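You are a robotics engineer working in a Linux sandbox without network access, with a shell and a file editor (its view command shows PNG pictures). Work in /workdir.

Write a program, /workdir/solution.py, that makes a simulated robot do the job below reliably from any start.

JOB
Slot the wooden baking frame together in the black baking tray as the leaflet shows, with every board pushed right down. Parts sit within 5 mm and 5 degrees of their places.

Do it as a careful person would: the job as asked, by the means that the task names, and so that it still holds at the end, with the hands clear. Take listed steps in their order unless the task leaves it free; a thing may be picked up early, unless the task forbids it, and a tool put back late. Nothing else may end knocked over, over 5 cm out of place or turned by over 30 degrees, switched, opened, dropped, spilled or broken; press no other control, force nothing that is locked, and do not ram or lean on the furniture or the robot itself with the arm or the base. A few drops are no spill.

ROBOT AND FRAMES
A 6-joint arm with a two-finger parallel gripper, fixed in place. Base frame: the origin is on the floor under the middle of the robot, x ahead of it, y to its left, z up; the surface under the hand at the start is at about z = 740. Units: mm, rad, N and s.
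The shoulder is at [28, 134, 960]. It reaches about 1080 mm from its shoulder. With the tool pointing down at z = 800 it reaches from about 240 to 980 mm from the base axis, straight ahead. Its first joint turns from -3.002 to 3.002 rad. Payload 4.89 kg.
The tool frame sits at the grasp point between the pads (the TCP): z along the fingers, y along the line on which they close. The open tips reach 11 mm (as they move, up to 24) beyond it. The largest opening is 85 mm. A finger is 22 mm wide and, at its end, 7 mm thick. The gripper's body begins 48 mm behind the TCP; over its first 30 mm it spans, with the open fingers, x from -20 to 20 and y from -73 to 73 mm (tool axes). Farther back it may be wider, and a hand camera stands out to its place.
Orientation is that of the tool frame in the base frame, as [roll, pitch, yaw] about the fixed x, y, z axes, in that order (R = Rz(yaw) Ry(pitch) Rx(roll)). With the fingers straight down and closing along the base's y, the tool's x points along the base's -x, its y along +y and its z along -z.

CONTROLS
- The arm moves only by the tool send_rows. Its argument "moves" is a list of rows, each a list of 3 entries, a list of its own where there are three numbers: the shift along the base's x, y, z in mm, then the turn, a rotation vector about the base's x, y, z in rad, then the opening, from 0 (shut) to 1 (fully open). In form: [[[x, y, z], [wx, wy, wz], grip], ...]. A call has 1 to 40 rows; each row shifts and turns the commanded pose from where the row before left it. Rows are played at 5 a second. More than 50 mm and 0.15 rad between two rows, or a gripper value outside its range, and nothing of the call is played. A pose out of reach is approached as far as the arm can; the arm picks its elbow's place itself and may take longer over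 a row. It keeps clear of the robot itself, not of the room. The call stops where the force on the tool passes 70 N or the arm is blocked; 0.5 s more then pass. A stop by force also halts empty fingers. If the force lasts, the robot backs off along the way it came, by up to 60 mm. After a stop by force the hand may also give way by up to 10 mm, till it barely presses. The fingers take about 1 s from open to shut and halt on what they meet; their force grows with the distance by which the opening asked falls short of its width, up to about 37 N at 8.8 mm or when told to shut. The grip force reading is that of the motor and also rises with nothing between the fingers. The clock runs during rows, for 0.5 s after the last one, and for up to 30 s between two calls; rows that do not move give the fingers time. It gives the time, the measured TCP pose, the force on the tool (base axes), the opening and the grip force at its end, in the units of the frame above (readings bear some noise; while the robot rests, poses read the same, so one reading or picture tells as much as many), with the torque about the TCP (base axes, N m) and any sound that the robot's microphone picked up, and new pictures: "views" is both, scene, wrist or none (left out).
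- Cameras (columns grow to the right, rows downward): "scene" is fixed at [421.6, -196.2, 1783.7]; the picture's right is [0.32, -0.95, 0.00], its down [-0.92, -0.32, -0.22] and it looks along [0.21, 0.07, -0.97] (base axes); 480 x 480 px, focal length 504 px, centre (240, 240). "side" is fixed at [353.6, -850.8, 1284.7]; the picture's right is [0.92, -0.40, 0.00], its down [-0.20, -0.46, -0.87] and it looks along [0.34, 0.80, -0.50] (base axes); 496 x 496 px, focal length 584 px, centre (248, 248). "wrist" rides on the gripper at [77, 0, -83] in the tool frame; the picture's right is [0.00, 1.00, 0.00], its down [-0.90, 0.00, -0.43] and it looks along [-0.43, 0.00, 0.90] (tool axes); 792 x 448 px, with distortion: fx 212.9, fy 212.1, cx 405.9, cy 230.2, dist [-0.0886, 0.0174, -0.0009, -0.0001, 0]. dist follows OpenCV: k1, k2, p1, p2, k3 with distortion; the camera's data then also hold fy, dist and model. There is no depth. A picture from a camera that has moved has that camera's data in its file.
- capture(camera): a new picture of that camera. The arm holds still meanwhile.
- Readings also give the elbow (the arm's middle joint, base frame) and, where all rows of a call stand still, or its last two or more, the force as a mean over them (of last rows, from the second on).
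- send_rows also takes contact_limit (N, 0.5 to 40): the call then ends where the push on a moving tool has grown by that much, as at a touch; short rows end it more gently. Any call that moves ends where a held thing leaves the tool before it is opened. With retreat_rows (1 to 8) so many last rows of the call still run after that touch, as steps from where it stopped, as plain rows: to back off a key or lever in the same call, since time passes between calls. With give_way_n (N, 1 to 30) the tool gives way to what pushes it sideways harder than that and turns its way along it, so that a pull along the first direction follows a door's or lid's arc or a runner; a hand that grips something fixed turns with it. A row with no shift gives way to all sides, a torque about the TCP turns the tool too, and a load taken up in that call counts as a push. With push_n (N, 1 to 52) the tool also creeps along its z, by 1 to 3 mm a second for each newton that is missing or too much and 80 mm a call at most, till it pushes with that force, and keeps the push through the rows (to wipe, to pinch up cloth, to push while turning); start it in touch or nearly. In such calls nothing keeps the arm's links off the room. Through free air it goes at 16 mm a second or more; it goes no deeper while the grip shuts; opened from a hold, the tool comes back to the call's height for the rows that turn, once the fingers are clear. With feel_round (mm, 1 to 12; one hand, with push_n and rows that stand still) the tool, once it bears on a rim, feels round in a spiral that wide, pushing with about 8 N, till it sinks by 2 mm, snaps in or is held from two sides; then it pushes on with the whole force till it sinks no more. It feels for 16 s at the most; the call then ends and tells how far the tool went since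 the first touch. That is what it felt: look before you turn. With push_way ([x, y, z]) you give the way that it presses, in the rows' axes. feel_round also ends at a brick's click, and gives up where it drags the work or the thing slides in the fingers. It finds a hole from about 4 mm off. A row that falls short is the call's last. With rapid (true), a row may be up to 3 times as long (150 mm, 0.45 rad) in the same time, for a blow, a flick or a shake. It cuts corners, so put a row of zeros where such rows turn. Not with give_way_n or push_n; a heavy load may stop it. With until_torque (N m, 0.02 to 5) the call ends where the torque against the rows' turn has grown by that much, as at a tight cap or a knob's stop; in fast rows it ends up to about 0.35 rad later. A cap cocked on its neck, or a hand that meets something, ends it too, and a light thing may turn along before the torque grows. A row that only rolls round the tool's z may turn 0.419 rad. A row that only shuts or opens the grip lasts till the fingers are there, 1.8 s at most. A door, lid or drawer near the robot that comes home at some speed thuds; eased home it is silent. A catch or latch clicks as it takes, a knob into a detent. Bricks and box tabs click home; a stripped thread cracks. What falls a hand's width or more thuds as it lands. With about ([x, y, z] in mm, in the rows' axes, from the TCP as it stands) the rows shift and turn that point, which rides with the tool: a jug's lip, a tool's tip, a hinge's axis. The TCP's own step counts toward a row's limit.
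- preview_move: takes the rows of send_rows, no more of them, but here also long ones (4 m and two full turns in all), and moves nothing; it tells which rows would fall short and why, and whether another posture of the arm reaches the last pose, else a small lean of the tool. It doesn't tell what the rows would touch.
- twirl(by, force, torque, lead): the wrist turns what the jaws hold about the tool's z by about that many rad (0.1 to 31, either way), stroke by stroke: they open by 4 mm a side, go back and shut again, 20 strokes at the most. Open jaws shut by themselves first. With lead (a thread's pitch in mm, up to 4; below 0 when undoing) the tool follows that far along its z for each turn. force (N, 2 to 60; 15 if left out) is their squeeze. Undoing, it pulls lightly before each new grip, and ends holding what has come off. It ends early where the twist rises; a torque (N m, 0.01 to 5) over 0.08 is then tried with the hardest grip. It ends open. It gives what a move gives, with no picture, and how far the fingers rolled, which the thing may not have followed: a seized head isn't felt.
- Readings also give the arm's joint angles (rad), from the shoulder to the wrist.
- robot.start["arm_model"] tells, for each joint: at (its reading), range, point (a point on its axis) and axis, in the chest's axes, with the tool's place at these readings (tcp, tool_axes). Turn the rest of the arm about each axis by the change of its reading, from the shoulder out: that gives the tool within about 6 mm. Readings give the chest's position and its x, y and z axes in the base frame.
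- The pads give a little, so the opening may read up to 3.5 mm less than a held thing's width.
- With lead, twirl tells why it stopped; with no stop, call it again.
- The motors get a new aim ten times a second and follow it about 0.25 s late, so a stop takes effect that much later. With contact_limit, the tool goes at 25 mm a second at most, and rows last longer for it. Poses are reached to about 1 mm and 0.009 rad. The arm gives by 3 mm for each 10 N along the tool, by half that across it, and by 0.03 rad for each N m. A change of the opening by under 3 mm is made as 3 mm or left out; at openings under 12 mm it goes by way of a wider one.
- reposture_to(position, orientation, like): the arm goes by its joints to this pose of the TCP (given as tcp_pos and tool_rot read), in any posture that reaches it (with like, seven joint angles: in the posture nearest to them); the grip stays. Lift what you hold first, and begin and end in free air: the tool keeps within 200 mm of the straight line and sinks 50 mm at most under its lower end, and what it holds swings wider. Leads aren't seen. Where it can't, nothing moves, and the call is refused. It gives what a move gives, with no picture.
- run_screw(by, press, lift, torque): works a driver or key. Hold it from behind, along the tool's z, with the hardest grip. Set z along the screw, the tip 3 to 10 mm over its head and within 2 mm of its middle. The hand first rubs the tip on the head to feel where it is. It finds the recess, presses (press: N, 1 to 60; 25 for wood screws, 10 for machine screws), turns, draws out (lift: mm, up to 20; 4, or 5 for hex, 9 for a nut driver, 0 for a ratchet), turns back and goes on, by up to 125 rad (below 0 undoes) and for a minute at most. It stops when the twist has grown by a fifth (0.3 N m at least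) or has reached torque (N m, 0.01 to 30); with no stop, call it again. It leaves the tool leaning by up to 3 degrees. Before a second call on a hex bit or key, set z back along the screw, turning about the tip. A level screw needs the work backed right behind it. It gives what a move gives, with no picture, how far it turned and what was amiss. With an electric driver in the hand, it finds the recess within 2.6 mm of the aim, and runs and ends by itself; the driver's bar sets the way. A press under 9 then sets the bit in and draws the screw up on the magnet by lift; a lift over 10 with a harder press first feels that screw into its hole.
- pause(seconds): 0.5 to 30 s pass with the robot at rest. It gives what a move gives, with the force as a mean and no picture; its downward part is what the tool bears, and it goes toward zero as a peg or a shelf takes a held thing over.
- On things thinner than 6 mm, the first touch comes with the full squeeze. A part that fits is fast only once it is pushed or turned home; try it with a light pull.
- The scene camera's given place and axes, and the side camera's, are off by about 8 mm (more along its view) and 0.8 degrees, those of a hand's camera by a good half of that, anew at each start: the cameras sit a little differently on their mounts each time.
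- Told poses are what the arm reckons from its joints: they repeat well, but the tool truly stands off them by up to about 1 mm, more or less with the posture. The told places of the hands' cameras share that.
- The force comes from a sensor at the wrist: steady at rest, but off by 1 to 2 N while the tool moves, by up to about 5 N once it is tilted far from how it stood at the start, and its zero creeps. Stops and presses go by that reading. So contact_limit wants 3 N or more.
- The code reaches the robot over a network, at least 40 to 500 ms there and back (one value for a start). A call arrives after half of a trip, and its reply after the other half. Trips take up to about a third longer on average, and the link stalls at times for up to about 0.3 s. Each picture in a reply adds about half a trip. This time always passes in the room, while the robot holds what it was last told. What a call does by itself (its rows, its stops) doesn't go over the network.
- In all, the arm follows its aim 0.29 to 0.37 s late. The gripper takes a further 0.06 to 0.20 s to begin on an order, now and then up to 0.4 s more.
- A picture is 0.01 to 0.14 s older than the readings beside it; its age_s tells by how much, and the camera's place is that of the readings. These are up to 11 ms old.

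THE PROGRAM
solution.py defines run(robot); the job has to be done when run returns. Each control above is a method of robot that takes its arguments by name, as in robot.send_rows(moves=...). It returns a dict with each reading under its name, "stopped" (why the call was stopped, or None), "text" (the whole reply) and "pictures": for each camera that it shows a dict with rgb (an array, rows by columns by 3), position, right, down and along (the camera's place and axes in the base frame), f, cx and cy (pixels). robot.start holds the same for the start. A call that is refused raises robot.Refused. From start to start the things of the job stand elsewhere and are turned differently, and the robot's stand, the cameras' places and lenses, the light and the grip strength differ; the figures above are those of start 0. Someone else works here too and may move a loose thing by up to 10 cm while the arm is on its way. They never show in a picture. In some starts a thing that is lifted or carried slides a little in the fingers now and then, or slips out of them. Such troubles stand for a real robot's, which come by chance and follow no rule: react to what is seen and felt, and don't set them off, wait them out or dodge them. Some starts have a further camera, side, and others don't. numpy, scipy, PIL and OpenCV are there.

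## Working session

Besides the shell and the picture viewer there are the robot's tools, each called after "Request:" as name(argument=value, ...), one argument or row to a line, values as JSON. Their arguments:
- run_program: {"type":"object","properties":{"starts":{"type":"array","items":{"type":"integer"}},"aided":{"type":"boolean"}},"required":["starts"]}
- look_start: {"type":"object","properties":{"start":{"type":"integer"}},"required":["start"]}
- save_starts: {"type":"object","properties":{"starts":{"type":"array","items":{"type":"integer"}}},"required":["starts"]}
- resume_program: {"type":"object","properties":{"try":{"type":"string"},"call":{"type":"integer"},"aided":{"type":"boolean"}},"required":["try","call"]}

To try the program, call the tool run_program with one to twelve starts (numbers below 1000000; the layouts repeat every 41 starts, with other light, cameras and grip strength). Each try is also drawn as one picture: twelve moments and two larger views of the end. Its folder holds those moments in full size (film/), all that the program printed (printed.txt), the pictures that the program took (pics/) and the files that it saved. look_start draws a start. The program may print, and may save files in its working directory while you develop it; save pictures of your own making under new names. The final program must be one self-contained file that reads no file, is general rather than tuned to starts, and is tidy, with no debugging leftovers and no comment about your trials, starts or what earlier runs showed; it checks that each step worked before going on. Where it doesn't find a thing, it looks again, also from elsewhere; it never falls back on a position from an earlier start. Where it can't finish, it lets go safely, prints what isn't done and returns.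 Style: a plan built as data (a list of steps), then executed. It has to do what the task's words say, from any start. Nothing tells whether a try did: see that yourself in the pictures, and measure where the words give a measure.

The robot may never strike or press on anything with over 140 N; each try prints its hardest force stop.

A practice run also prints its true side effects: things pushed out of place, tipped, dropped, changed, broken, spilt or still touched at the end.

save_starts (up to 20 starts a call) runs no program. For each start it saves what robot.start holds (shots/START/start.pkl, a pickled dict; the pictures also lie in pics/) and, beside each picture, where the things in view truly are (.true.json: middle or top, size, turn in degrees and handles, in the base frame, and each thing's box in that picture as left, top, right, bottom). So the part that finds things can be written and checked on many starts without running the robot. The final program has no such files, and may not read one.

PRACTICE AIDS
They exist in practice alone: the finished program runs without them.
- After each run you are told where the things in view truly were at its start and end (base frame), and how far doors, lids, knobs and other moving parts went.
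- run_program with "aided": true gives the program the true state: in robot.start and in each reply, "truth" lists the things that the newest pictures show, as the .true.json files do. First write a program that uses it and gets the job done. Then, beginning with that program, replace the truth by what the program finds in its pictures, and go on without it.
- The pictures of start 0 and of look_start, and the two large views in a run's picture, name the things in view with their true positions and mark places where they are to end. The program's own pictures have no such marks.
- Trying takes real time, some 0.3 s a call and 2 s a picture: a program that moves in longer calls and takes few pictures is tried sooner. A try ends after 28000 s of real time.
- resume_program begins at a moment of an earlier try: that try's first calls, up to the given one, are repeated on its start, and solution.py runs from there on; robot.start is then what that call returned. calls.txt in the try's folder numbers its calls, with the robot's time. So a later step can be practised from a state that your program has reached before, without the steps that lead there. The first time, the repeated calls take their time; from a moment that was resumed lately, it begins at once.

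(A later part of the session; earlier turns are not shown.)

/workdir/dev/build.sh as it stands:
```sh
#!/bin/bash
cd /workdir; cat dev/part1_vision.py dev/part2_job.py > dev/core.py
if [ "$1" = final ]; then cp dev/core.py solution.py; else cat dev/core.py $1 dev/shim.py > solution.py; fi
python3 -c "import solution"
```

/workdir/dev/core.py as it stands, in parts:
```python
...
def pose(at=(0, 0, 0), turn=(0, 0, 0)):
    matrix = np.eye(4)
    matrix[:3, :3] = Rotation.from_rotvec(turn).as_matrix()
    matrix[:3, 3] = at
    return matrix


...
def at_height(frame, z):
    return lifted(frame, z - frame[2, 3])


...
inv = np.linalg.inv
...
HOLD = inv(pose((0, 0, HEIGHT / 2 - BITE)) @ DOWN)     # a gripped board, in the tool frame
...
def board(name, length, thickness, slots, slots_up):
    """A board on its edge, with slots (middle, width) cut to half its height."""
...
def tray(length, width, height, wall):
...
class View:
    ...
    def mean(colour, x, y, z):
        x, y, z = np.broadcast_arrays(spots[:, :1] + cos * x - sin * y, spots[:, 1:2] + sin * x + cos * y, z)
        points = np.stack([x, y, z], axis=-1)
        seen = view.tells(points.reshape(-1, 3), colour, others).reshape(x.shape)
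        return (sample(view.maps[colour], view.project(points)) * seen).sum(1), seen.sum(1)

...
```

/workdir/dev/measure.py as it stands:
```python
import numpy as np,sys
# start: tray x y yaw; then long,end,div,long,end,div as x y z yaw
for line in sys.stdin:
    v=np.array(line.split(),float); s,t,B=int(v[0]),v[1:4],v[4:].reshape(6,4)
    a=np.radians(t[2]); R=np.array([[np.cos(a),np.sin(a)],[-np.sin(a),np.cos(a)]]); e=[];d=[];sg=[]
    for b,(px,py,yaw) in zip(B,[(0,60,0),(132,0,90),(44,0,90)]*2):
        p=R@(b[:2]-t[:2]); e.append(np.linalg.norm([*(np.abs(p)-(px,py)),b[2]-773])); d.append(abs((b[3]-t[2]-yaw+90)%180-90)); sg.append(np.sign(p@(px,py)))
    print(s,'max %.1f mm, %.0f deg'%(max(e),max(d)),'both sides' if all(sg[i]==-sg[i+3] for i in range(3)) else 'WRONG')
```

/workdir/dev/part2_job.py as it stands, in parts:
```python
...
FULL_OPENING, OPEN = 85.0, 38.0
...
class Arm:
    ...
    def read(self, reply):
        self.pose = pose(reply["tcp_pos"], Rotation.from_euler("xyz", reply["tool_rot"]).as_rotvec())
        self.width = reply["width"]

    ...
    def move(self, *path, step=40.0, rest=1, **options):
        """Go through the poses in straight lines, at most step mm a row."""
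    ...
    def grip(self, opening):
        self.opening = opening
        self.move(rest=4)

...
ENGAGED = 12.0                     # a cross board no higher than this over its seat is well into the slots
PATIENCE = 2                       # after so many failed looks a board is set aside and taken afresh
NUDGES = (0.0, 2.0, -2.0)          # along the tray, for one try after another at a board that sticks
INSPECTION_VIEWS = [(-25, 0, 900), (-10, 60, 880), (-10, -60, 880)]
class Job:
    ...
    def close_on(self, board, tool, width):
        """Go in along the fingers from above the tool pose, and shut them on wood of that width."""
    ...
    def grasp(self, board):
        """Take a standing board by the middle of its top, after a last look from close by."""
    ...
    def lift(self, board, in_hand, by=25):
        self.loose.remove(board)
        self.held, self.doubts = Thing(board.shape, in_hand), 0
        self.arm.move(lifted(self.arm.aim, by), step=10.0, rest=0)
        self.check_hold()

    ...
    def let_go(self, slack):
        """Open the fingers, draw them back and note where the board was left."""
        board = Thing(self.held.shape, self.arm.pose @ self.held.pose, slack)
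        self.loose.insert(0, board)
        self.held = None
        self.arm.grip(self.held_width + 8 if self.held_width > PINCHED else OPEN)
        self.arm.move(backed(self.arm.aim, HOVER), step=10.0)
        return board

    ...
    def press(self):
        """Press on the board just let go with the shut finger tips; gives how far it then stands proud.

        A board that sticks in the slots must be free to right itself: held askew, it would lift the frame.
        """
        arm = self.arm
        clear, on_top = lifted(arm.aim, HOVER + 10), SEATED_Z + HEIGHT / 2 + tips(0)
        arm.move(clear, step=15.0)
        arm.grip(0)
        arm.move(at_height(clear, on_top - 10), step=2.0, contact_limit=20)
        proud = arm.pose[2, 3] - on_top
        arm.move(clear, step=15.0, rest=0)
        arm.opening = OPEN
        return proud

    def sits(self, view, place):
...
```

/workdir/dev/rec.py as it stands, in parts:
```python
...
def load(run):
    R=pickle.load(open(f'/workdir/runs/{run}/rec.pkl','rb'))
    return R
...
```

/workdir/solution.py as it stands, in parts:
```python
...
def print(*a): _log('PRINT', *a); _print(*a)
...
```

```bash
cd /workdir; python3 - <<'E'
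p='dev/part2_job.py'; s=open(p).read()
def rep(a,b):
    global s
    assert s.count(a)==1,(a,s.count(a)); s=s.replace(a,b)
rep('''            self.loose.insert(0, board)
            self.grasp(board)
            self.lift(board, HOLD)
''','''            self.loose.insert(0, board)
            self.close_on(board, board.pose @ inv(HOLD), 2 * board.shape.half[1])
            self.lift(board, HOLD)
''')
rep('''        arm.move(clear, step=15.0, rest=0)
        arm.opening = OPEN
        return proud
''','''        arm.move(clear, step=15.0, rest=0)
        arm.grip(OPEN)
        return proud
''')
open(p,'w').write(s)
E
cat > dev/proud.py <<'E'


# practice only: report one press as proud
_pr0, _N = Job.press, Counter()
def _pr(job):
    r = _pr0(job); _N[len(job.frame)] += 1
    return 3.0 if len(job.frame) in (3, 5) and _N[len(job.frame)] == 1 else r
Job.press = _pr
E
dev/build.sh dev/proud.py
```

```text
(no output)
```

Request:
run_program(
  starts=[141,142,144,145],
  aided=true,
)

```text
start 141: the program ran to its end; ended at 615 s after 301 calls; force stops 0; side effects: none; picture: runs/043_start141/film.png
truly, at the start (base frame, mm): black baking tray middle [725.0, -48.0, 748.0], turned -105.0 degrees; long board middle [857.0, 284.0, 775.0], turned -1.0 degrees; end board middle [759.0, -389.0, 775.0], turned -70.0 degrees; thin divider middle [699.0, -411.0, 775.0], turned -70.0 degrees; long board middle [855.0, 220.0, 775.0], turned -1.0 degrees; end board middle [879.0, -346.0, 775.0], turned -70.0 degrees; thin divider middle [819.0, -368.0, 775.0], turned -70.0 degrees
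truly, at the end (base frame, mm): black baking tray middle [727.0, -49.0, 748.0], turned -105.0 degrees; long board middle [671.0, -37.0, 773.0], turned 75.0 degrees; end board middle [694.0, -179.0, 773.0], turned 166.0 degrees; thin divider middle [717.0, -94.0, 773.0], turned 166.0 degrees; long board middle [787.0, -66.0, 773.0], turned 75.0 degrees; end board middle [763.0, 76.0, 773.0], turned -14.0 degrees; thin divider middle [740.0, -9.0, 773.0], turned -14.0 degrees; baking frame leaflet middle [1096.0, -81.0, 873.0], turned -85.0 degrees; drying stand middle [789.0, -379.0, 751.0], turned -70.0 degrees; drying stand middle [856.0, 252.0, 751.0], turned -1.0 degrees
slot in the second end board: the end board does not go right down
slot in the second end board: the end board does not go right down
slot in the second divider: the thin divider does not go right down
slot in the second divider: the thin divider does not go right down
The frame stands in the tray, with every board right down.

start 142: the program ran to its end; ended at 648 s after 296 calls; force stops 0; side effects: none; picture: runs/043_start142/film.png
truly, at the start (base frame, mm): black baking tray middle [771.0, -35.0, 748.0], turned 13.0 degrees; long board middle [807.0, 317.0, 775.0], turned -22.0 degrees; end board middle [703.0, -338.0, 775.0], turned -74.0 degrees; thin divider middle [641.0, -355.0, 775.0], turned -74.0 degrees; long board middle [783.0, 258.0, 775.0], turned -22.0 degrees; end board middle [826.0, -303.0, 775.0], turned -74.0 degrees; thin divider middle [764.0, -320.0, 775.0], turned -74.0 degrees
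truly, at the end (base frame, mm): black baking tray middle [773.0, -35.0, 748.0], turned 14.0 degrees; long board middle [759.0, 25.0, 773.0], turned 13.0 degrees; end board middle [646.0, -64.0, 773.0], turned 104.0 degrees; thin divider middle [731.0, -44.0, 773.0], turned -76.0 degrees; long board middle [789.0, -92.0, 773.0], turned 13.0 degrees; end board middle [902.0, -4.0, 773.0], turned -76.0 degrees; thin divider middle [817.0, -24.0, 773.0], turned -76.0 degrees; drying stand middle [795.0, 288.0, 751.0], turned -22.0 degrees; baking frame leaflet middle [1114.0, -49.0, 873.0], turned -88.0 degrees; drying stand middle [734.0, -329.0, 751.0], turned -74.0 degrees
slot in the second end board: the end board does not go right down
slot in the second end board: the end board does not go right down
slot in the second divider: the thin divider does not go right down
slot in the second divider: the thin divider does not go right down
The frame stands in the tray, with every board right down.

start 144: the program ran to its end; ended at 489 s after 233 calls; force stops 0; side effects: none; picture: runs/043_start144/film.png
truly, at the start (base frame, mm): black baking tray middle [780.0, -238.0, 748.0], turned -177.0 degrees; long board middle [871.0, 92.0, 775.0], turned 2.0 degrees; end board middle [700.0, -489.0, 775.0], turned -76.0 degrees; thin divider middle [638.0, -505.0, 775.0], turned -76.0 degrees; long board middle [874.0, 28.0, 775.0], turned 2.0 degrees; end board middle [824.0, -458.0, 775.0], turned -76.0 degrees; thin divider middle [762.0, -474.0, 775.0], turned -76.0 degrees
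truly, at the end (base frame, mm): black baking tray middle [783.0, -238.0, 748.0], turned -177.0 degrees; long board middle [782.0, -177.0, 773.0], turned 4.0 degrees; end board middle [654.0, -245.0, 773.0], turned -87.0 degrees; thin divider middle [742.0, -240.0, 773.0], turned -87.0 degrees; long board middle [789.0, -297.0, 773.0], turned 4.0 degrees; end board middle [917.0, -229.0, 773.0], turned -87.0 degrees; thin divider middle [830.0, -234.0, 773.0], turned -86.0 degrees; drying stand middle [873.0, 60.0, 751.0], turned 2.0 degrees; drying stand middle [731.0, -482.0, 751.0], turned -76.0 degrees; baking frame leaflet middle [1126.0, -229.0, 873.0], turned -87.0 degrees
slot in the second end board: the end board does not go right down
slot in the second divider: the thin divider does not go right down
The frame stands in the tray, with every board right down.

start 145: the program ran to its end; ended at 469 s after 243 calls; force stops 0; side effects: none; picture: runs/043_start145/film.png
truly, at the start (base frame, mm): black baking tray middle [705.0, -96.0, 748.0], turned 137.0 degrees; long board middle [780.0, 248.0, 775.0], turned -9.0 degrees; end board middle [723.0, -423.0, 775.0], turned -115.0 degrees; thin divider middle [666.0, -396.0, 775.0], turned -115.0 degrees; long board middle [770.0, 185.0, 775.0], turned -9.0 degrees; end board middle [839.0, -478.0, 775.0], turned -115.0 degrees; thin divider middle [781.0, -450.0, 775.0], turned -115.0 degrees; drying stand middle [775.0, 217.0, 751.0], turned -9.0 degrees
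truly, at the end (base frame, mm): black baking tray middle [705.0, -96.0, 748.0], turned 137.0 degrees; long board middle [665.0, -138.0, 773.0], turned -43.0 degrees; end board middle [802.0, -184.0, 773.0], turned -132.0 degrees; thin divider middle [738.0, -123.0, 773.0], turned -132.0 degrees; long board middle [746.0, -49.0, 773.0], turned -43.0 degrees; end board middle [609.0, -4.0, 773.0], turned -132.0 degrees; thin divider middle [673.0, -64.0, 773.0], turned -132.0 degrees; baking frame leaflet middle [1044.0, -139.0, 873.0], turned -97.0 degrees; drying stand middle [775.0, 217.0, 751.0], turned -9.0 degrees; drying stand middle [749.0, -436.0, 751.0], turned -116.0 degrees
slot in the second end board: the end board does not go right down
slot in the second divider: the thin divider does not go right down
The frame stands in the tray, with every board right down.
```

```bash
cd /workdir; grep -n "^LONG\|^END \|^END=\|^DIVIDER \|^TRAY \|^HOLD\|^SEATED\|^IN_HAND" -A1 dev/part1_vision.py; grep -n "def tray_shape" -A22 dev/part1_vision.py; grep -n "  tray (" runs/043_start141/log.txt | tail -3 | cut -c1-330
```

```text
97:HOLD = inv(pose((0, 0, HEIGHT / 2 - BITE)) @ DOWN)     # a gripped board, in the tool frame
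98-
--
158:TRAY = tray(332, 192, 15.6, 3)
159:LONG = board("long board", 320, 14, [(END_X, THICK_SLOT), (DIVIDER_X, THIN_SLOT)], True)
160:END = board("end board", 180, 14, [(RAIL_Y, THICK_SLOT)], False)
161:DIVIDER = board("thin divider", 180, 9, [(RAIL_Y, THICK_SLOT)], False)
162-
--
165:SEATED = (30, 30, 0.3, 0.003, 0.001, 0.3)
166-STANDING = (30, 30, 2, 0.003, 0.001, 0.3)
--
168:IN_HAND = (10, 2, 8, 0.002, 1e-4, 0.01)
169-MOUNT = (6, 6, 10, 0.01, 0.01, 0.01)
408:   tray (725.7 -49.1 747.8 y75.11 p0.00 r-0.00) 0.91 l(-1.4 -2.5 -0.6 y0.16 p0.09 r0.05)0.67 l(0.2 -2.8 -0.3 y0.09 p0.06 r-0.60)0.64 e(-2.2 0.4 0.1 y0.44 p-0.05 r0.25)0.82 e(-2.8 0.9 -0.3 y0.40 p-0.01 r0.11)0.78 t(-2.3 0.7 0.0 y0.65 p-0.00 r0.31)0.61
427:   tray (725.5 -48.6 747.8 y75.09 p0.00 r-0.00) 0.97 l(-1.8 -2.6 -0.6 y0.17 p0.10 r0.06)0.85 l(-0.0 -3.1 -0.2 y0.17 p0.07 r-0.63)0.84 e(-2.2 0.7 0.1 y0.51 p-0.05 r0.27)0.79 e(-2.9 1.1 -0.3 y0.44 p-0.01 r0.10)0.73 t(-2.5 0.9 -0.0 y0.73 p-0.00 r0.31)0.76
446:   tray (726.7 -49.8 747.8 y75.25 p0.00 r-0.00) 0.86 l(-4.2 -2.2 -0.7 y-0.09 p0.10 r0.04)0.84 l(-0.7 -2.7 -0.3 y-0.12 p0.07 r-0.58)0.60 e(-2.5 1.2 0.1 y0.78 p-0.05 r0.27)0.83 e(-1.9 1.7 -0.3 y0.71 p-0.01 r0.08)0.78 t(-2.2 1.2 0.0 y0.81 p-0.00 r0.36)0.64 t(-2.3 1.9 0.0 y0.65 p-0.00 r-0.03)0.59
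```

```bash
cd /workdir; python3 - <<'E'
p='dev/part2_job.py'; s=open(p).read()
def rep(a,b):
    global s
    assert s.count(a)==1,(a,s.count(a)); s=s.replace(a,b)
rep('NUDGES = (0.0, 2.0, -2.0)          # along','NUDGES = (0.0, 0.0, 2.0, -2.0)     # along')
open(p,'w').write(s)
E
dev/build.sh final; awk 'length>120{print FILENAME": "FNR}' solution.py; python3 -m pyflakes solution.py 2>&1 | head; python3 - <<'E'
import ast,re
s=open('/workdir/solution.py').read(); t=ast.parse(s)
names=set()
for n in ast.walk(t):
    if isinstance(n,(ast.FunctionDef,ast.ClassDef)): names.add(n.name)
for n in t.body:
    if isinstance(n,ast.Assign):
        for x in ast.walk(n.targets[0]):
            if isinstance(x,ast.Name): names.add(x.id)
print([n for n in names if len(re.findall(r'\b'+n+r'\b',s))<2])
E
grep -n "open(\|truth\|pickle\|start [0-9]" solution.py; grep -n "def put_down" -A88 solution.py
```

```text
python3.13: No module named pyflakes
['run']
1218:    def put_down(self, place):
1219-        """Line the held board up over its place, push it right down and let go."""
1220-        arm, slotted = self.arm, place.shape is not LONG
1221-        seat = self.handy(self.seat(place))
1222-        back = 0 if slotted else -35
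1223-        self.go(at_height(seat @ pose((back, 0, 0)), TRAVEL_Z) @ DOWN)
1224-        view = arm.view(self.mount)
1225-        self.measure_frame(view, [self.measure_held(view)])
1226-        if any(board.score < SEEN for other, board in self.frame.items() if other.shape is LONG):
1227-            self.doubts += 1
1228-            raise Mishap("a long board is not where it was put")
1229-        nudge = NUDGES[self.jams % len(NUDGES)] * self.tray.pose[:3, 0]
1230-        seat = pose(nudge) @ facing(self.seat(place), yaw_of(seat))
1231-        clear = HEIGHT + 8 if slotted else 20
1232-        above = lifted(seat @ inv(self.held.pose), clear)
1233-        arm.move(at_height(above, max(above[2, 3], TRAVEL_Z - 10)), above, step=20.0)
1234-        self.check_hold()
1235-        self.measure_held(arm.view(self.mount))
1236-        tool = seat @ inv(self.held.pose)
1237-        above = lifted(tool, clear)
1238-        arm.move(above)
1239-        arm.trim(above)
1240-        if self.push_home(tool, slotted) > (ENGAGED if slotted else 4.5):
1241-            above = at_height(arm.aim, above[2, 3])
1242-            arm.move(above, step=6.0)
1243-            arm.trim(above)
1244-            self.stuck()
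1245-        arm.grip(OPEN)
1246-        self.held = None
1247-        if slotted and not -5 < (proud := self.press()) < 1.5:
1248-            board = Thing(place.shape, lifted(seat, proud), FALLEN)
1249-            self.loose.insert(0, board)
1250-            self.close_on(board, board.pose @ inv(HOLD), 2 * board.shape.half[1])
1251-            self.lift(board, HOLD)
1252-            self.stuck()
1253-        self.frame[place], self.jams = Thing(place.shape, seat, SEATED), 0
1254-
1255-    def stuck(self):
1256-        """Sticking twists a board in the fingers, so it has to be taken afresh."""
1257-        self.jams, self.doubts = self.jams + 1, PATIENCE
1258-        raise Mishap(f"the {self.held.shape.name} does not go right down")
1259-
1260-    def push_home(self, tool, slotted):
1261-        """Push the held board down, gently at first; gives how far the hand stays above the tool pose."""
1262-        arm = self.arm
1263-
1264-        def short():
1265-            self.check_hold()
1266-            return arm.pose[2, 3] - tool[2, 3]
1267-
1268-        if arm.move(lifted(tool, 5), step=4.0, contact_limit=6):
1269-            arm.move(lifted(tool, 5), step=3.0, contact_limit=14)
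1270-        if slotted and short() > ENGAGED:
1271-            arm.wiggle(tool[:3, 1])
1272-        if short() <= ENGAGED:
1273-            arm.move(lifted(tool, -8), step=1.5, contact_limit=10)
1274-        return short()
1275-
1276-    def press(self):
1277-        """Press on the board just let go with the shut finger tips; gives how far it then stands proud.
1278-
1279-        A board that sticks in the slots must be free to right itself: held askew, it would lift the frame.
1280-        """
1281-        arm = self.arm
1282-        clear, on_top = lifted(arm.aim, HOVER + 10), SEATED_Z + HEIGHT / 2 + tips(0)
1283-        arm.move(clear, step=15.0)
1284-        arm.grip(0)
1285-        arm.move(at_height(clear, on_top - 10), step=2.0, contact_limit=20)
1286-        proud = arm.pose[2, 3] - on_top
1287-        arm.move(clear, step=15.0, rest=0)
1288-        arm.grip(OPEN)
1289-        return proud
1290-
1291-    def sits(self, view, place):
1292-        """Whether the view shows the board in its place and right down."""
1293-        board = self.frame[place]
1294-        goal = place.on(self.tray.pose) if place.shape is LONG else self.seat(place)
1295-        off = inv(goal) @ facing(board.pose, yaw_of(goal))
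1296-        return (board.score > SEEN and cover(view, board) > 0.85 and (np.abs(off[:3, 3]) < (8, 3.2, 2)).all()
1297-                and np.linalg.norm(turn_of(off)) < np.radians(3))
1298-
1299-    def inspect(self):
1300-        """Look at the boards that are not locked in by others; one that is amiss counts as loose again."""
1301-        amiss = [place for place in self.frame if place.shape is not LONG] or list(self.frame)
1302-        for x, y, z in INSPECTION_VIEWS:
1303-            across = self.handy(self.tray.pose @ level(0, 0, 0, np.pi / 2))
1304-            view = self.look_down(across @ pose((x, y, 0)), z)
1305-            self.measure_frame(view)
1306-            amiss = [place for place in amiss if not self.sits(view, place)]
```

Request:
run_program(
  starts=[20008,20009,20010,20012,20013,20015,20016,20017,20019,20020,20022,20023],
)

```text
start 20008: the program ran to its end; ended at 305 s after 160 calls; force stops 0; side effects: none; picture: runs/044_start20008/film.png
truly, at the start (base frame, mm): black baking tray middle [719.0, -71.0, 748.0], turned 171.0 degrees; long board middle [715.0, 265.0, 775.0], turned -10.0 degrees; end board middle [614.0, -374.0, 775.0], turned -90.0 degrees; thin divider middle [550.0, -374.0, 775.0], turned -90.0 degrees; long board middle [704.0, 202.0, 775.0], turned -10.0 degrees; end board middle [742.0, -373.0, 775.0], turned -90.0 degrees; thin divider middle [678.0, -373.0, 775.0], turned -90.0 degrees; drying stand middle [709.0, 233.0, 751.0], turned -10.0 degrees
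truly, at the end (base frame, mm): black baking tray middle [719.0, -71.0, 748.0], turned 171.0 degrees; long board middle [713.0, -130.0, 773.0], turned -9.0 degrees; end board middle [852.0, -91.0, 773.0], turned -98.0 degrees; thin divider middle [765.0, -77.0, 773.0], turned -98.0 degrees; long board middle [731.0, -12.0, 773.0], turned -9.0 degrees; end board middle [591.0, -51.0, 773.0], turned -98.0 degrees; thin divider middle [678.0, -64.0, 773.0], turned -98.0 degrees; drying stand middle [709.0, 233.0, 751.0], turned -10.0 degrees; baking frame leaflet middle [1021.0, -123.0, 873.0], turned -93.0 degrees; drying stand middle [646.0, -374.0, 751.0], turned -90.0 degrees
The frame stands in the tray, with every board right down.

start 20009: the program ran to its end; ended at 374 s after 160 calls; force stops 0; side effects: none; picture: runs/044_start20009/film.png
truly, at the start (base frame, mm): black baking tray middle [714.0, -111.0, 748.0], turned 172.0 degrees; long board middle [770.0, 116.0, 775.0], turned 0.0 degrees; end board middle [742.0, -509.0, 775.0], turned -126.0 degrees; thin divider middle [690.0, -471.0, 775.0], turned -126.0 degrees; long board middle [770.0, 52.0, 775.0], turned 0.0 degrees; end board middle [845.0, -585.0, 775.0], turned -126.0 degrees; thin divider middle [793.0, -547.0, 775.0], turned -126.0 degrees; drying stand middle [770.0, 84.0, 751.0], turned 0.0 degrees
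truly, at the end (base frame, mm): black baking tray middle [714.0, -111.0, 748.0], turned 172.0 degrees; long board middle [705.0, -170.0, 773.0], turned -8.0 degrees; end board middle [844.0, -129.0, 773.0], turned -99.0 degrees; thin divider middle [757.0, -117.0, 773.0], turned -99.0 degrees; long board middle [723.0, -51.0, 773.0], turned -8.0 degrees; end board middle [583.0, -92.0, 773.0], turned -98.0 degrees; thin divider middle [670.0, -104.0, 773.0], turned -98.0 degrees; drying stand middle [770.0, 84.0, 751.0], turned 0.0 degrees; baking frame leaflet middle [1065.0, -300.0, 873.0], turned -88.0 degrees
The frame stands in the tray, with every board right down.

start 20010: the program ran to its end; ended at 494 s after 211 calls; force stops 0; side effects: none; picture: runs/044_start20010/film.png
truly, at the start (base frame, mm): black baking tray middle [810.0, -178.0, 748.0], turned 120.0 degrees; long board middle [806.0, 168.0, 775.0], turned -21.0 degrees; end board middle [756.0, -511.0, 775.0], turned -73.0 degrees; thin divider middle [695.0, -530.0, 775.0], turned -73.0 degrees; long board middle [783.0, 109.0, 775.0], turned -21.0 degrees; end board middle [878.0, -474.0, 775.0], turned -73.0 degrees; thin divider middle [817.0, -493.0, 775.0], turned -73.0 degrees
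truly, at the end (base frame, mm): black baking tray middle [810.0, -178.0, 748.0], turned 120.0 degrees; long board middle [760.0, -210.0, 773.0], turned -60.0 degrees; end board middle [877.0, -294.0, 773.0], turned -149.0 degrees; thin divider middle [834.0, -217.0, 773.0], turned 31.0 degrees; long board middle [863.0, -149.0, 773.0], turned -60.0 degrees; end board middle [746.0, -65.0, 773.0], turned -149.0 degrees; thin divider middle [790.0, -141.0, 773.0], turned -149.0 degrees; baking frame leaflet middle [1162.0, -111.0, 873.0], turned -87.0 degrees; drying stand middle [794.0, 138.0, 751.0], turned -21.0 degrees; drying stand middle [789.0, -499.0, 751.0], turned -72.0 degrees
slot in the first divider: the thin divider has slipped out of the fingers
The frame stands in the tray, with every board right down.

start 20012: the program ran to its end; ended at 577 s after 255 calls; force stops 0; side effects: none; picture: runs/044_start20012/film.png
truly, at the start (base frame, mm): black baking tray middle [588.0, -51.0, 748.0], turned 90.0 degrees; long board middle [648.0, 228.0, 775.0], turned -2.0 degrees; end board middle [619.0, -451.0, 775.0], turned -100.0 degrees; thin divider middle [556.0, -440.0, 775.0], turned -100.0 degrees; long board middle [646.0, 164.0, 775.0], turned -2.0 degrees; end board middle [745.0, -472.0, 775.0], turned -100.0 degrees; thin divider middle [682.0, -462.0, 775.0], turned -100.0 degrees; drying stand middle [647.0, 196.0, 751.0], turned -2.0 degrees
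truly, at the end (base frame, mm): black baking tray middle [588.0, -51.0, 748.0], turned 90.0 degrees; long board middle [531.0, -51.0, 773.0], turned -91.0 degrees; end board middle [589.0, -184.0, 773.0], turned 179.0 degrees; thin divider middle [591.0, -96.0, 773.0], turned 179.0 degrees; long board middle [651.0, -53.0, 773.0], turned -91.0 degrees; end board middle [592.0, 80.0, 773.0], turned -1.0 degrees; thin divider middle [592.0, -8.0, 773.0], turned 179.0 degrees; drying stand middle [647.0, 196.0, 751.0], turned -1.0 degrees; baking frame leaflet middle [939.0, -160.0, 873.0], turned -81.0 degrees
slot in the first end board: the end board has slipped out of the fingers
slot in the first end board: the end board has slipped out of the fingers
slot in the first end board: the end board has slipped out of the fingers
slot in the second divider: the thin divider has slipped out of the fingers
slot in the second divider: the thin divider has slipped out of the fingers
The frame stands in the tray, with every board right down.

start 20013: the program ran to its end; ended at 340 s after 157 calls; force stops 0; side effects: none; picture: runs/044_start20013/film.png
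truly, at the start (base frame, mm): black baking tray middle [619.0, -84.0, 748.0], turned -26.0 degrees; long board middle [719.0, 240.0, 775.0], turned 12.0 degrees; end board middle [536.0, -425.0, 775.0], turned -94.0 degrees; thin divider middle [472.0, -420.0, 775.0], turned -94.0 degrees; long board middle [733.0, 177.0, 775.0], turned 12.0 degrees; end board middle [664.0, -434.0, 775.0], turned -94.0 degrees; thin divider middle [600.0, -430.0, 775.0], turned -94.0 degrees; drying stand middle [568.0, -427.0, 751.0], turned -94.0 degrees
truly, at the end (base frame, mm): black baking tray middle [619.0, -85.0, 748.0], turned -26.0 degrees; long board middle [596.0, -139.0, 773.0], turned -26.0 degrees; end board middle [741.0, -142.0, 773.0], turned -116.0 degrees; thin divider middle [662.0, -104.0, 773.0], turned -116.0 degrees; long board middle [648.0, -31.0, 773.0], turned -26.0 degrees; end board middle [503.0, -28.0, 773.0], turned -116.0 degrees; thin divider middle [582.0, -66.0, 773.0], turned -116.0 degrees; drying stand middle [726.0, 209.0, 751.0], turned 12.0 degrees; baking frame leaflet middle [952.0, -114.0, 873.0], turned -97.0 degrees; drying stand middle [568.0, -427.0, 751.0], turned -94.0 degrees
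The frame stands in the tray, with every board right down.

start 20015: the program ran to its end; ended at 338 s after 160 calls; force stops 0; side effects: none; picture: runs/044_start20015/film.png
truly, at the start (base frame, mm): black baking tray middle [721.0, -221.0, 748.0], turned -102.0 degrees; long board middle [745.0, 118.0, 775.0], turned 17.0 degrees; end board middle [646.0, -549.0, 775.0], turned -124.0 degrees; thin divider middle [593.0, -513.0, 775.0], turned -124.0 degrees; long board middle [764.0, 56.0, 775.0], turned 17.0 degrees; end board middle [752.0, -620.0, 775.0], turned -124.0 degrees; thin divider middle [699.0, -585.0, 775.0], turned -124.0 degrees; drying stand middle [672.0, -567.0, 751.0], turned -124.0 degrees
truly, at the end (base frame, mm): black baking tray middle [721.0, -221.0, 748.0], turned -102.0 degrees; long board middle [781.0, -235.0, 773.0], turned 78.0 degrees; end board middle [694.0, -351.0, 773.0], turned 168.0 degrees; thin divider middle [713.0, -265.0, 773.0], turned 167.0 degrees; long board middle [664.0, -209.0, 773.0], turned 78.0 degrees; end board middle [750.0, -93.0, 773.0], turned 167.0 degrees; thin divider middle [732.0, -179.0, 773.0], turned 167.0 degrees; baking frame leaflet middle [1057.0, -124.0, 873.0], turned -87.0 degrees; drying stand middle [755.0, 87.0, 751.0], turned 17.0 degrees; drying stand middle [672.0, -566.0, 751.0], turned -124.0 degrees
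The frame stands in the tray, with every board right down.

start 20016: the program ran to its end; ended at 311 s after 152 calls; force stops 0; side effects: none; picture: runs/044_start20016/film.png
truly, at the start (base frame, mm): black baking tray middle [778.0, -140.0, 748.0], turned -179.0 degrees; long board middle [785.0, 301.0, 775.0], turned -22.0 degrees; end board middle [735.0, -384.0, 775.0], turned -100.0 degrees; thin divider middle [672.0, -373.0, 775.0], turned -100.0 degrees; long board middle [761.0, 242.0, 775.0], turned -22.0 degrees; end board middle [861.0, -406.0, 775.0], turned -100.0 degrees; thin divider middle [798.0, -395.0, 775.0], turned -100.0 degrees; drying stand middle [767.0, -390.0, 751.0], turned -100.0 degrees
truly, at the end (base frame, mm): black baking tray middle [778.0, -140.0, 748.0], turned -179.0 degrees; long board middle [778.0, -81.0, 773.0], turned 0.0 degrees; end board middle [646.0, -142.0, 773.0], turned -90.0 degrees; thin divider middle [734.0, -142.0, 773.0], turned -90.0 degrees; long board middle [778.0, -201.0, 773.0], turned 0.0 degrees; end board middle [910.0, -140.0, 773.0], turned -90.0 degrees; thin divider middle [822.0, -141.0, 773.0], turned -90.0 degrees; drying stand middle [767.0, -390.0, 751.0], turned -100.0 degrees; baking frame leaflet middle [1102.0, -19.0, 873.0], turned -90.0 degrees
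The frame stands in the tray, with every board right down.

start 20017: the program ran to its end; ended at 324 s after 162 calls; force stops 0; side effects: none; picture: runs/044_start20017/film.png
truly, at the start (base frame, mm): black baking tray middle [710.0, -62.0, 748.0], turned -17.0 degrees; long board middle [721.0, 243.0, 775.0], turned -7.0 degrees; end board middle [733.0, -436.0, 775.0], turned -104.0 degrees; thin divider middle [670.0, -421.0, 775.0], turned -104.0 degrees; long board middle [712.0, 180.0, 775.0], turned -7.0 degrees; end board middle [857.0, -468.0, 775.0], turned -104.0 degrees; thin divider middle [795.0, -452.0, 775.0], turned -104.0 degrees; drying stand middle [716.0, 211.0, 751.0], turned -7.0 degrees
truly, at the end (base frame, mm): black baking tray middle [710.0, -62.0, 748.0], turned -17.0 degrees; long board middle [694.0, -120.0, 773.0], turned -17.0 degrees; end board middle [838.0, -101.0, 773.0], turned -107.0 degrees; thin divider middle [753.0, -75.0, 773.0], turned -107.0 degrees; long board middle [729.0, -5.0, 773.0], turned -17.0 degrees; end board middle [585.0, -24.0, 773.0], turned -107.0 degrees; thin divider middle [669.0, -50.0, 773.0], turned -107.0 degrees; drying stand middle [717.0, 212.0, 751.0], turned -7.0 degrees; baking frame leaflet middle [1067.0, -74.0, 873.0], turned -89.0 degrees
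The frame stands in the tray, with every board right down.

start 20019: the program ran to its end; ended at 301 s after 159 calls; force stops 0; side effects: none; picture: runs/044_start20019/film.png
truly, at the start (base frame, mm): black baking tray middle [765.0, -125.0, 748.0], turned 1.0 degrees; long board middle [820.0, 132.0, 775.0], turned -15.0 degrees; end board middle [773.0, -363.0, 775.0], turned -84.0 degrees; thin divider middle [709.0, -370.0, 775.0], turned -84.0 degrees; long board middle [804.0, 71.0, 775.0], turned -15.0 degrees; end board middle [900.0, -349.0, 775.0], turned -84.0 degrees; thin divider middle [836.0, -356.0, 775.0], turned -84.0 degrees; drying stand middle [812.0, 101.0, 751.0], turned -15.0 degrees
truly, at the end (base frame, mm): black baking tray middle [765.0, -125.0, 748.0], turned 1.0 degrees; long board middle [765.0, -65.0, 773.0], turned 1.0 degrees; end board middle [635.0, -128.0, 773.0], turned -88.0 degrees; thin divider middle [723.0, -127.0, 773.0], turned -88.0 degrees; long board middle [769.0, -185.0, 773.0], turned 1.0 degrees; end board middle [899.0, -122.0, 773.0], turned -88.0 degrees; thin divider middle [811.0, -124.0, 773.0], turned -88.0 degrees; drying stand middle [805.0, -360.0, 751.0], turned -83.0 degrees; drying stand middle [812.0, 102.0, 751.0], turned -15.0 degrees; baking frame leaflet middle [1114.0, -181.0, 873.0], turned -85.0 degrees
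The frame stands in the tray, with every board right down.

start 20020: the program ran to its end; ended at 458 s after 227 calls; force stops 0; side effects: none; picture: runs/044_start20020/film.png
truly, at the start (base frame, mm): black baking tray middle [741.0, -86.0, 748.0], turned -91.0 degrees; long board middle [721.0, 268.0, 775.0], turned 26.0 degrees; end board middle [735.0, -426.0, 775.0], turned -121.0 degrees; thin divider middle [680.0, -393.0, 775.0], turned -121.0 degrees; long board middle [749.0, 211.0, 775.0], turned 26.0 degrees; end board middle [844.0, -491.0, 775.0], turned -121.0 degrees; thin divider middle [789.0, -459.0, 775.0], turned -121.0 degrees
truly, at the end (base frame, mm): black baking tray middle [741.0, -86.0, 748.0], turned -91.0 degrees; long board middle [802.0, -87.0, 773.0], turned 89.0 degrees; end board middle [740.0, -218.0, 773.0], turned 179.0 degrees; thin divider middle [741.0, -130.0, 773.0], turned 179.0 degrees; long board middle [682.0, -86.0, 773.0], turned 89.0 degrees; end board middle [743.0, 45.0, 773.0], turned 179.0 degrees; thin divider middle [742.0, -43.0, 773.0], turned 179.0 degrees; baking frame leaflet middle [1044.0, -128.0, 873.0], turned -85.0 degrees; drying stand middle [735.0, 239.0, 751.0], turned 26.0 degrees; drying stand middle [761.0, -441.0, 751.0], turned -121.0 degrees
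stand the second long board in the tray: the long board has slipped out of the fingers
stand the second long board in the tray: the long board has slipped out of the fingers
The frame stands in the tray, with every board right down.

start 20022: the program ran to its end; ended at 307 s after 157 calls; force stops 0; side effects: none; picture: runs/044_start20022/film.png
truly, at the start (base frame, mm): black baking tray middle [658.0, -71.0, 748.0], turned 159.0 degrees; long board middle [731.0, 296.0, 775.0], turned 12.0 degrees; end board middle [567.0, -373.0, 775.0], turned -74.0 degrees; thin divider middle [506.0, -391.0, 775.0], turned -74.0 degrees; long board middle [744.0, 233.0, 775.0], turned 12.0 degrees; end board middle [690.0, -338.0, 775.0], turned -74.0 degrees; thin divider middle [629.0, -356.0, 775.0], turned -74.0 degrees; drying stand middle [738.0, 264.0, 751.0], turned 12.0 degrees
truly, at the end (base frame, mm): black baking tray middle [658.0, -71.0, 748.0], turned 159.0 degrees; long board middle [639.0, -128.0, 773.0], turned -21.0 degrees; end board middle [783.0, -119.0, 773.0], turned -111.0 degrees; thin divider middle [701.0, -88.0, 773.0], turned -111.0 degrees; long board middle [682.0, -16.0, 773.0], turned -21.0 degrees; end board middle [537.0, -25.0, 773.0], turned -111.0 degrees; thin divider middle [619.0, -56.0, 773.0], turned -111.0 degrees; baking frame leaflet middle [975.0, -93.0, 873.0], turned -92.0 degrees; drying stand middle [738.0, 264.0, 751.0], turned 12.0 degrees; drying stand middle [598.0, -364.0, 751.0], turned -74.0 degrees
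The frame stands in the tray, with every board right down.

start 20023: the program ran to its end; ended at 303 s after 155 calls; force stops 0; side effects: none; picture: runs/044_start20023/film.png
truly, at the start (base frame, mm): black baking tray middle [817.0, -143.0, 748.0], turned -94.0 degrees; long board middle [778.0, 220.0, 775.0], turned -5.0 degrees; end board middle [659.0, -433.0, 775.0], turned -94.0 degrees; thin divider middle [595.0, -428.0, 775.0], turned -94.0 degrees; long board middle [773.0, 157.0, 775.0], turned -5.0 degrees; end board middle [786.0, -442.0, 775.0], turned -94.0 degrees; thin divider middle [722.0, -438.0, 775.0], turned -94.0 degrees
truly, at the end (base frame, mm): black baking tray middle [817.0, -143.0, 748.0], turned -94.0 degrees; long board middle [758.0, -140.0, 773.0], turned -94.0 degrees; end board middle [808.0, -276.0, 773.0], turned 176.0 degrees; thin divider middle [815.0, -189.0, 773.0], turned 176.0 degrees; long board middle [878.0, -149.0, 773.0], turned -94.0 degrees; end board middle [828.0, -13.0, 773.0], turned -5.0 degrees; thin divider middle [821.0, -100.0, 773.0], turned 176.0 degrees; baking frame leaflet middle [1109.0, -45.0, 873.0], turned -83.0 degrees; drying stand middle [690.0, -435.0, 751.0], turned -94.0 degrees; drying stand middle [776.0, 189.0, 751.0], turned -5.0 degrees
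The frame stands in the tray, with every board right down.
```

```bash
cd /workdir; cp solution.py dev/final_v044.py; cp dev/part2_job.py dev/part2_v044.bak; python3 dev/measure.py <<'E'
20008 719 -71 171 713 -130 773 -9 852 -91 773 -98 765 -77 773 -98 731 -12 773 -9 591 -51 773 -98 678 -64 773 -98
20009 714 -111 172 705 -170 773 -8 844 -129 773 -99 757 -117 773 -99 723 -51 773 -8 583 -92 773 -98 670 -104 773 -98
20010 810 -178 120 760 -210 773 -60 877 -294 773 -149 834 -217 773 31 863 -149 773 -60 746 -65 773 -149 790 -141 773 -149
20012 588 -51 90 531 -51 773 -91 589 -184 773 179 591 -96 773 179 651 -53 773 -91 592 80 773 -1 592 -8 773 179
20013 619 -85 -26 596 -139 773 -26 741 -142 773 -116 662 -104 773 -116 648 -31 773 -26 503 -28 773 -116 582 -66 773 -116
20015 721 -221 -102 781 -235 773 78 694 -351 773 168 713 -265 773 167 664 -209 773 78 750 -93 773 167 732 -179 773 167
20016 778 -140 -179 778 -81 773 0 646 -142 773 -90 734 -142 773 -90 778 -201 773 0 910 -140 773 -90 822 -141 773 -90
20017 710 -62 -17 694 -120 773 -17 838 -101 773 -107 753 -75 773 -107 729 -5 773 -17 585 -24 773 -107 669 -50 773 -107
20019 765 -125 1 765 -65 773 1 635 -128 773 -88 723 -127 773 -88 769 -185 773 1 899 -122 773 -88 811 -124 773 -88
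20020 741 -86 -91 802 -87 773 89 740 -218 773 179 741 -130 773 179 682 -86 773 89 743 45 773 179 742 -43 773 179
20022 658 -71 159 639 -128 773 -21 783 -119 773 -111 701 -88 773 -111 682 -16 773 -21 537 -25 773 -111 619 -56 773 -111
20023 817 -143 -94 758 -140 773 -94 808 -276 773 176 815 -189 773 176 878 -149 773 -94 828 -13 773 -5 821 -100 773 176
E
ls runs/044_start20012 runs/044_start20012/film | head -40; sed -n 1,400p runs/044_start20012/calls.txt | cut -c1-150 | sed -n 55,125p
```

```text
20008 max 3.4 mm, 1 deg both sides
20009 max 1.0 mm, 1 deg both sides
20010 max 2.8 mm, 1 deg both sides
20012 max 4.1 mm, 1 deg both sides
20013 max 3.5 mm, 0 deg both sides
20015 max 2.1 mm, 1 deg both sides
20016 max 2.3 mm, 1 deg both sides
20017 max 1.8 mm, 0 deg both sides
20019 max 3.0 mm, 1 deg both sides
20020 max 1.4 mm, 0 deg both sides
20022 max 2.7 mm, 0 deg both sides
20023 max 2.5 mm, 1 deg both sides
runs/044_start20012:
calls.txt
film
film.png
pics
printed.txt
solution.py

runs/044_start20012/film:
00_0s.png
01_24s.png
02_50s.png
03_72s.png
04_99s.png
05_130s.png
06_178s.png
07_261s.png
08_328s.png
09_388s.png
10_483s.png
11_577s.png
55 114.4 s send_rows
56 114.5 s capture
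57 116.0 s send_rows
58 117.1 s send_rows
59 120.1 s send_rows
60 122.2 s send_rows
61 123.8 s send_rows
62 125.2 s send_rows
63 127.4 s send_rows
64 129.6 s send_rows
65 131.8 s send_rows
66 131.9 s capture
67 150.8 s send_rows
68 151.0 s capture
69 152.8 s send_rows
70 153.0 s capture
71 159.0 s send_rows
72 159.1 s capture
73 166.0 s send_rows
74 168.2 s send_rows
75 169.4 s send_rows
76 172.3 s send_rows
77 174.3 s send_rows
78 176.0 s send_rows
79 178.1 s send_rows
80 180.3 s send_rows
81 184.7 s send_rows
82 184.9 s capture
83 205.5 s send_rows
84 205.7 s capture
85 207.7 s send_rows
86 207.9 s capture
87 214.1 s send_rows
88 214.2 s capture
89 221.3 s send_rows
90 224.3 s send_rows
91 225.5 s send_rows
92 226.7 s send_rows
93 229.6 s send_rows
94 231.6 s send_rows
95 233.3 s send_rows
96 235.2 s send_rows
97 237.3 s send_rows
98 241.7 s send_rows
99 241.9 s capture
100 261.3 s send_rows
101 261.4 s capture
102 263.3 s send_rows
103 263.5 s capture
104 269.5 s send_rows
105 269.7 s capture
106 276.4 s send_rows
107 278.6 s send_rows
108 281.5 s send_rows
109 283.5 s send_rows
110 285.1 s send_rows
111 293.8 s send_rows
112 295.2 s send_rows
113 297.7 s send_rows
114 300.0 s send_rows
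115 301.9 s send_rows
116 304.1 s send_rows
117 310.6 s send_rows
118 310.8 s capture
119 317.5 s send_rows
120 319.7 s send_rows
121 320.8 s send_rows
122 322.0 s send_rows
123 325.0 s send_rows
124 326.9 s send_rows
125 327.9 s send_rows
```

View /workdir/runs/044_start20012/film.png

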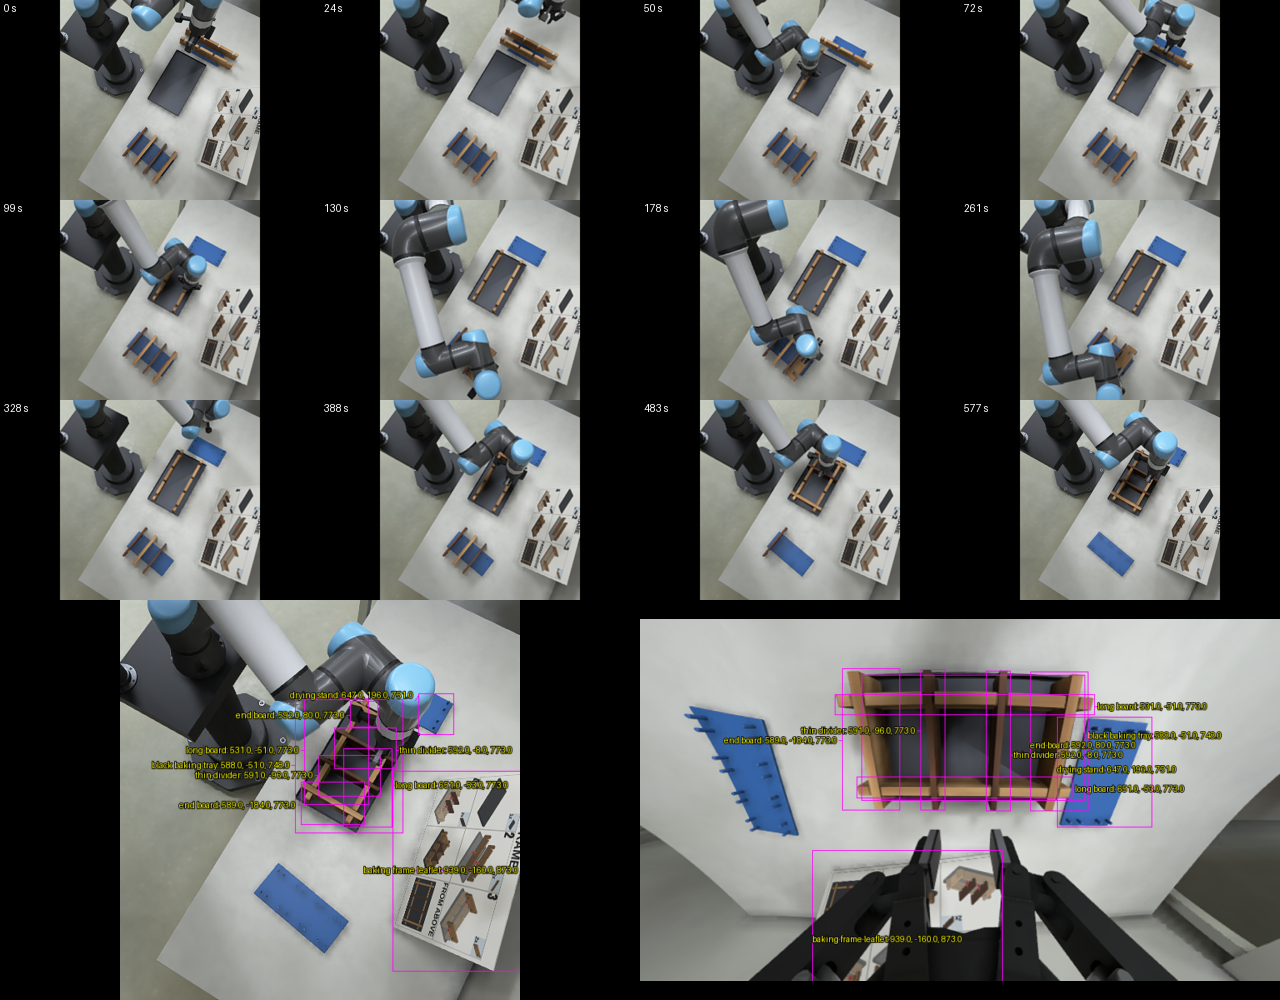

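```bash
cd /workdir; cat > dev/t_drift.py <<'E'
import pickle,glob,sys,numpy as np
for pat in sys.argv[1:]:
  rows=[]
  for f in sorted(glob.glob(f'runs/{pat}*/rec.pkl')):
    rec=pickle.load(open(f,'rb')); tray=None; hist=[]; first=[]
    for name,kw,rep in rec:
        if name not in('capture','start'): continue
        T=rep.get('truth',[])
        for t in T:
            if 'tray' in t['name']: tray=t
        if tray is None: continue
        c=np.array(tray['centre'][:2],float); a=np.radians(tray['yaw']); R=np.array([[np.cos(a),np.sin(a)],[-np.sin(a),np.cos(a)]])
        L=[t for t in T if t['name'].startswith('long') and abs(t['centre'][2]-773)<1 and np.linalg.norm(np.array(t['centre'][:2])-c)<80]
        n=sum(abs(t['centre'][2]-773)<1 and np.linalg.norm(np.array(t['centre'][:2])-c)<150 for t in T if 'board' in t['name'] or 'divider' in t['name'])
        offs=[]
        for t in L:
            p=R@(np.array(t['centre'][:2])-c); offs.append(R.T@(p-[0,60*np.sign(p[1])]))
        if offs: hist.append((n,np.mean(offs,0)))
    d={}
    for n,o in hist: d.setdefault(n,o) if n<2 else d.__setitem__(n,o)
    rows.append([d.get(n,(np.nan,np.nan)) for n in range(1,7)])
    del rec
  A=np.array(rows); print(pat,len(A)); print(' mean',np.nanmean(A,0).round(1).tolist()); print(' sd  ',np.nanstd(A,0).round(1).tolist())
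E
python3 dev/t_drift.py 028 029 043
```

```text
028 12
 mean [[-0.3, -0.5], [-0.3, -0.6], [-0.1, -0.6], [-0.3, -0.6], [0.1, -0.6], [0.1, -0.5]]
 sd   [[1.0, 0.5], [1.0, 0.5], [0.9, 0.7], [1.1, 1.0], [1.3, 1.0], [1.2, 1.2]]
029 12
 mean [[-0.2, -0.1], [-0.3, -0.2], [-0.1, -0.3], [0.0, -0.2], [0.3, -0.1], [0.5, -0.2]]
 sd   [[0.6, 0.9], [0.7, 0.8], [0.6, 0.8], [0.5, 0.8], [0.5, 0.8], [0.7, 0.9]]
043 4
 mean [[0.1, -0.5], [0.3, -0.2], [1.6, -0.5], [1.1, -0.4], [2.2, 0.2], [1.5, 0.6]]
 sd   [[0.2, 0.4], [0.2, 0.8], [1.1, 0.7], [1.3, 1.3], [0.8, 1.3], [0.8, 1.9]]
```

```bash
cd /workdir; python3 - <<'E'
p='dev/part2_job.py'; s=open(p).read()
def rep(a,b):
    global s
    assert s.count(a)==1,(a,s.count(a)); s=s.replace(a,b)
rep('''        arm.move(at_height(clear, on_top - 10), step=2.0, contact_limit=20)
        proud = arm.pose[2, 3] - on_top
''','''        for force in (5, 20):      # lightly first, since a firm press drags the frame in the tray
            arm.move(at_height(clear, on_top - 10), step=1.5, contact_limit=force)
            proud = arm.pose[2, 3] - on_top
            if proud < FLUSH:
                break
''')
rep('''self.press()) < 1.5:''','''self.press()) < FLUSH:''')
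rep('''PATIENCE = 2 ''','''FLUSH = 1.5                        # and one that is felt to be no higher than this is right down
PATIENCE = 2 ''')
open(p,'w').write(s)
E
dev/build.sh
```

```text
(no output)
```

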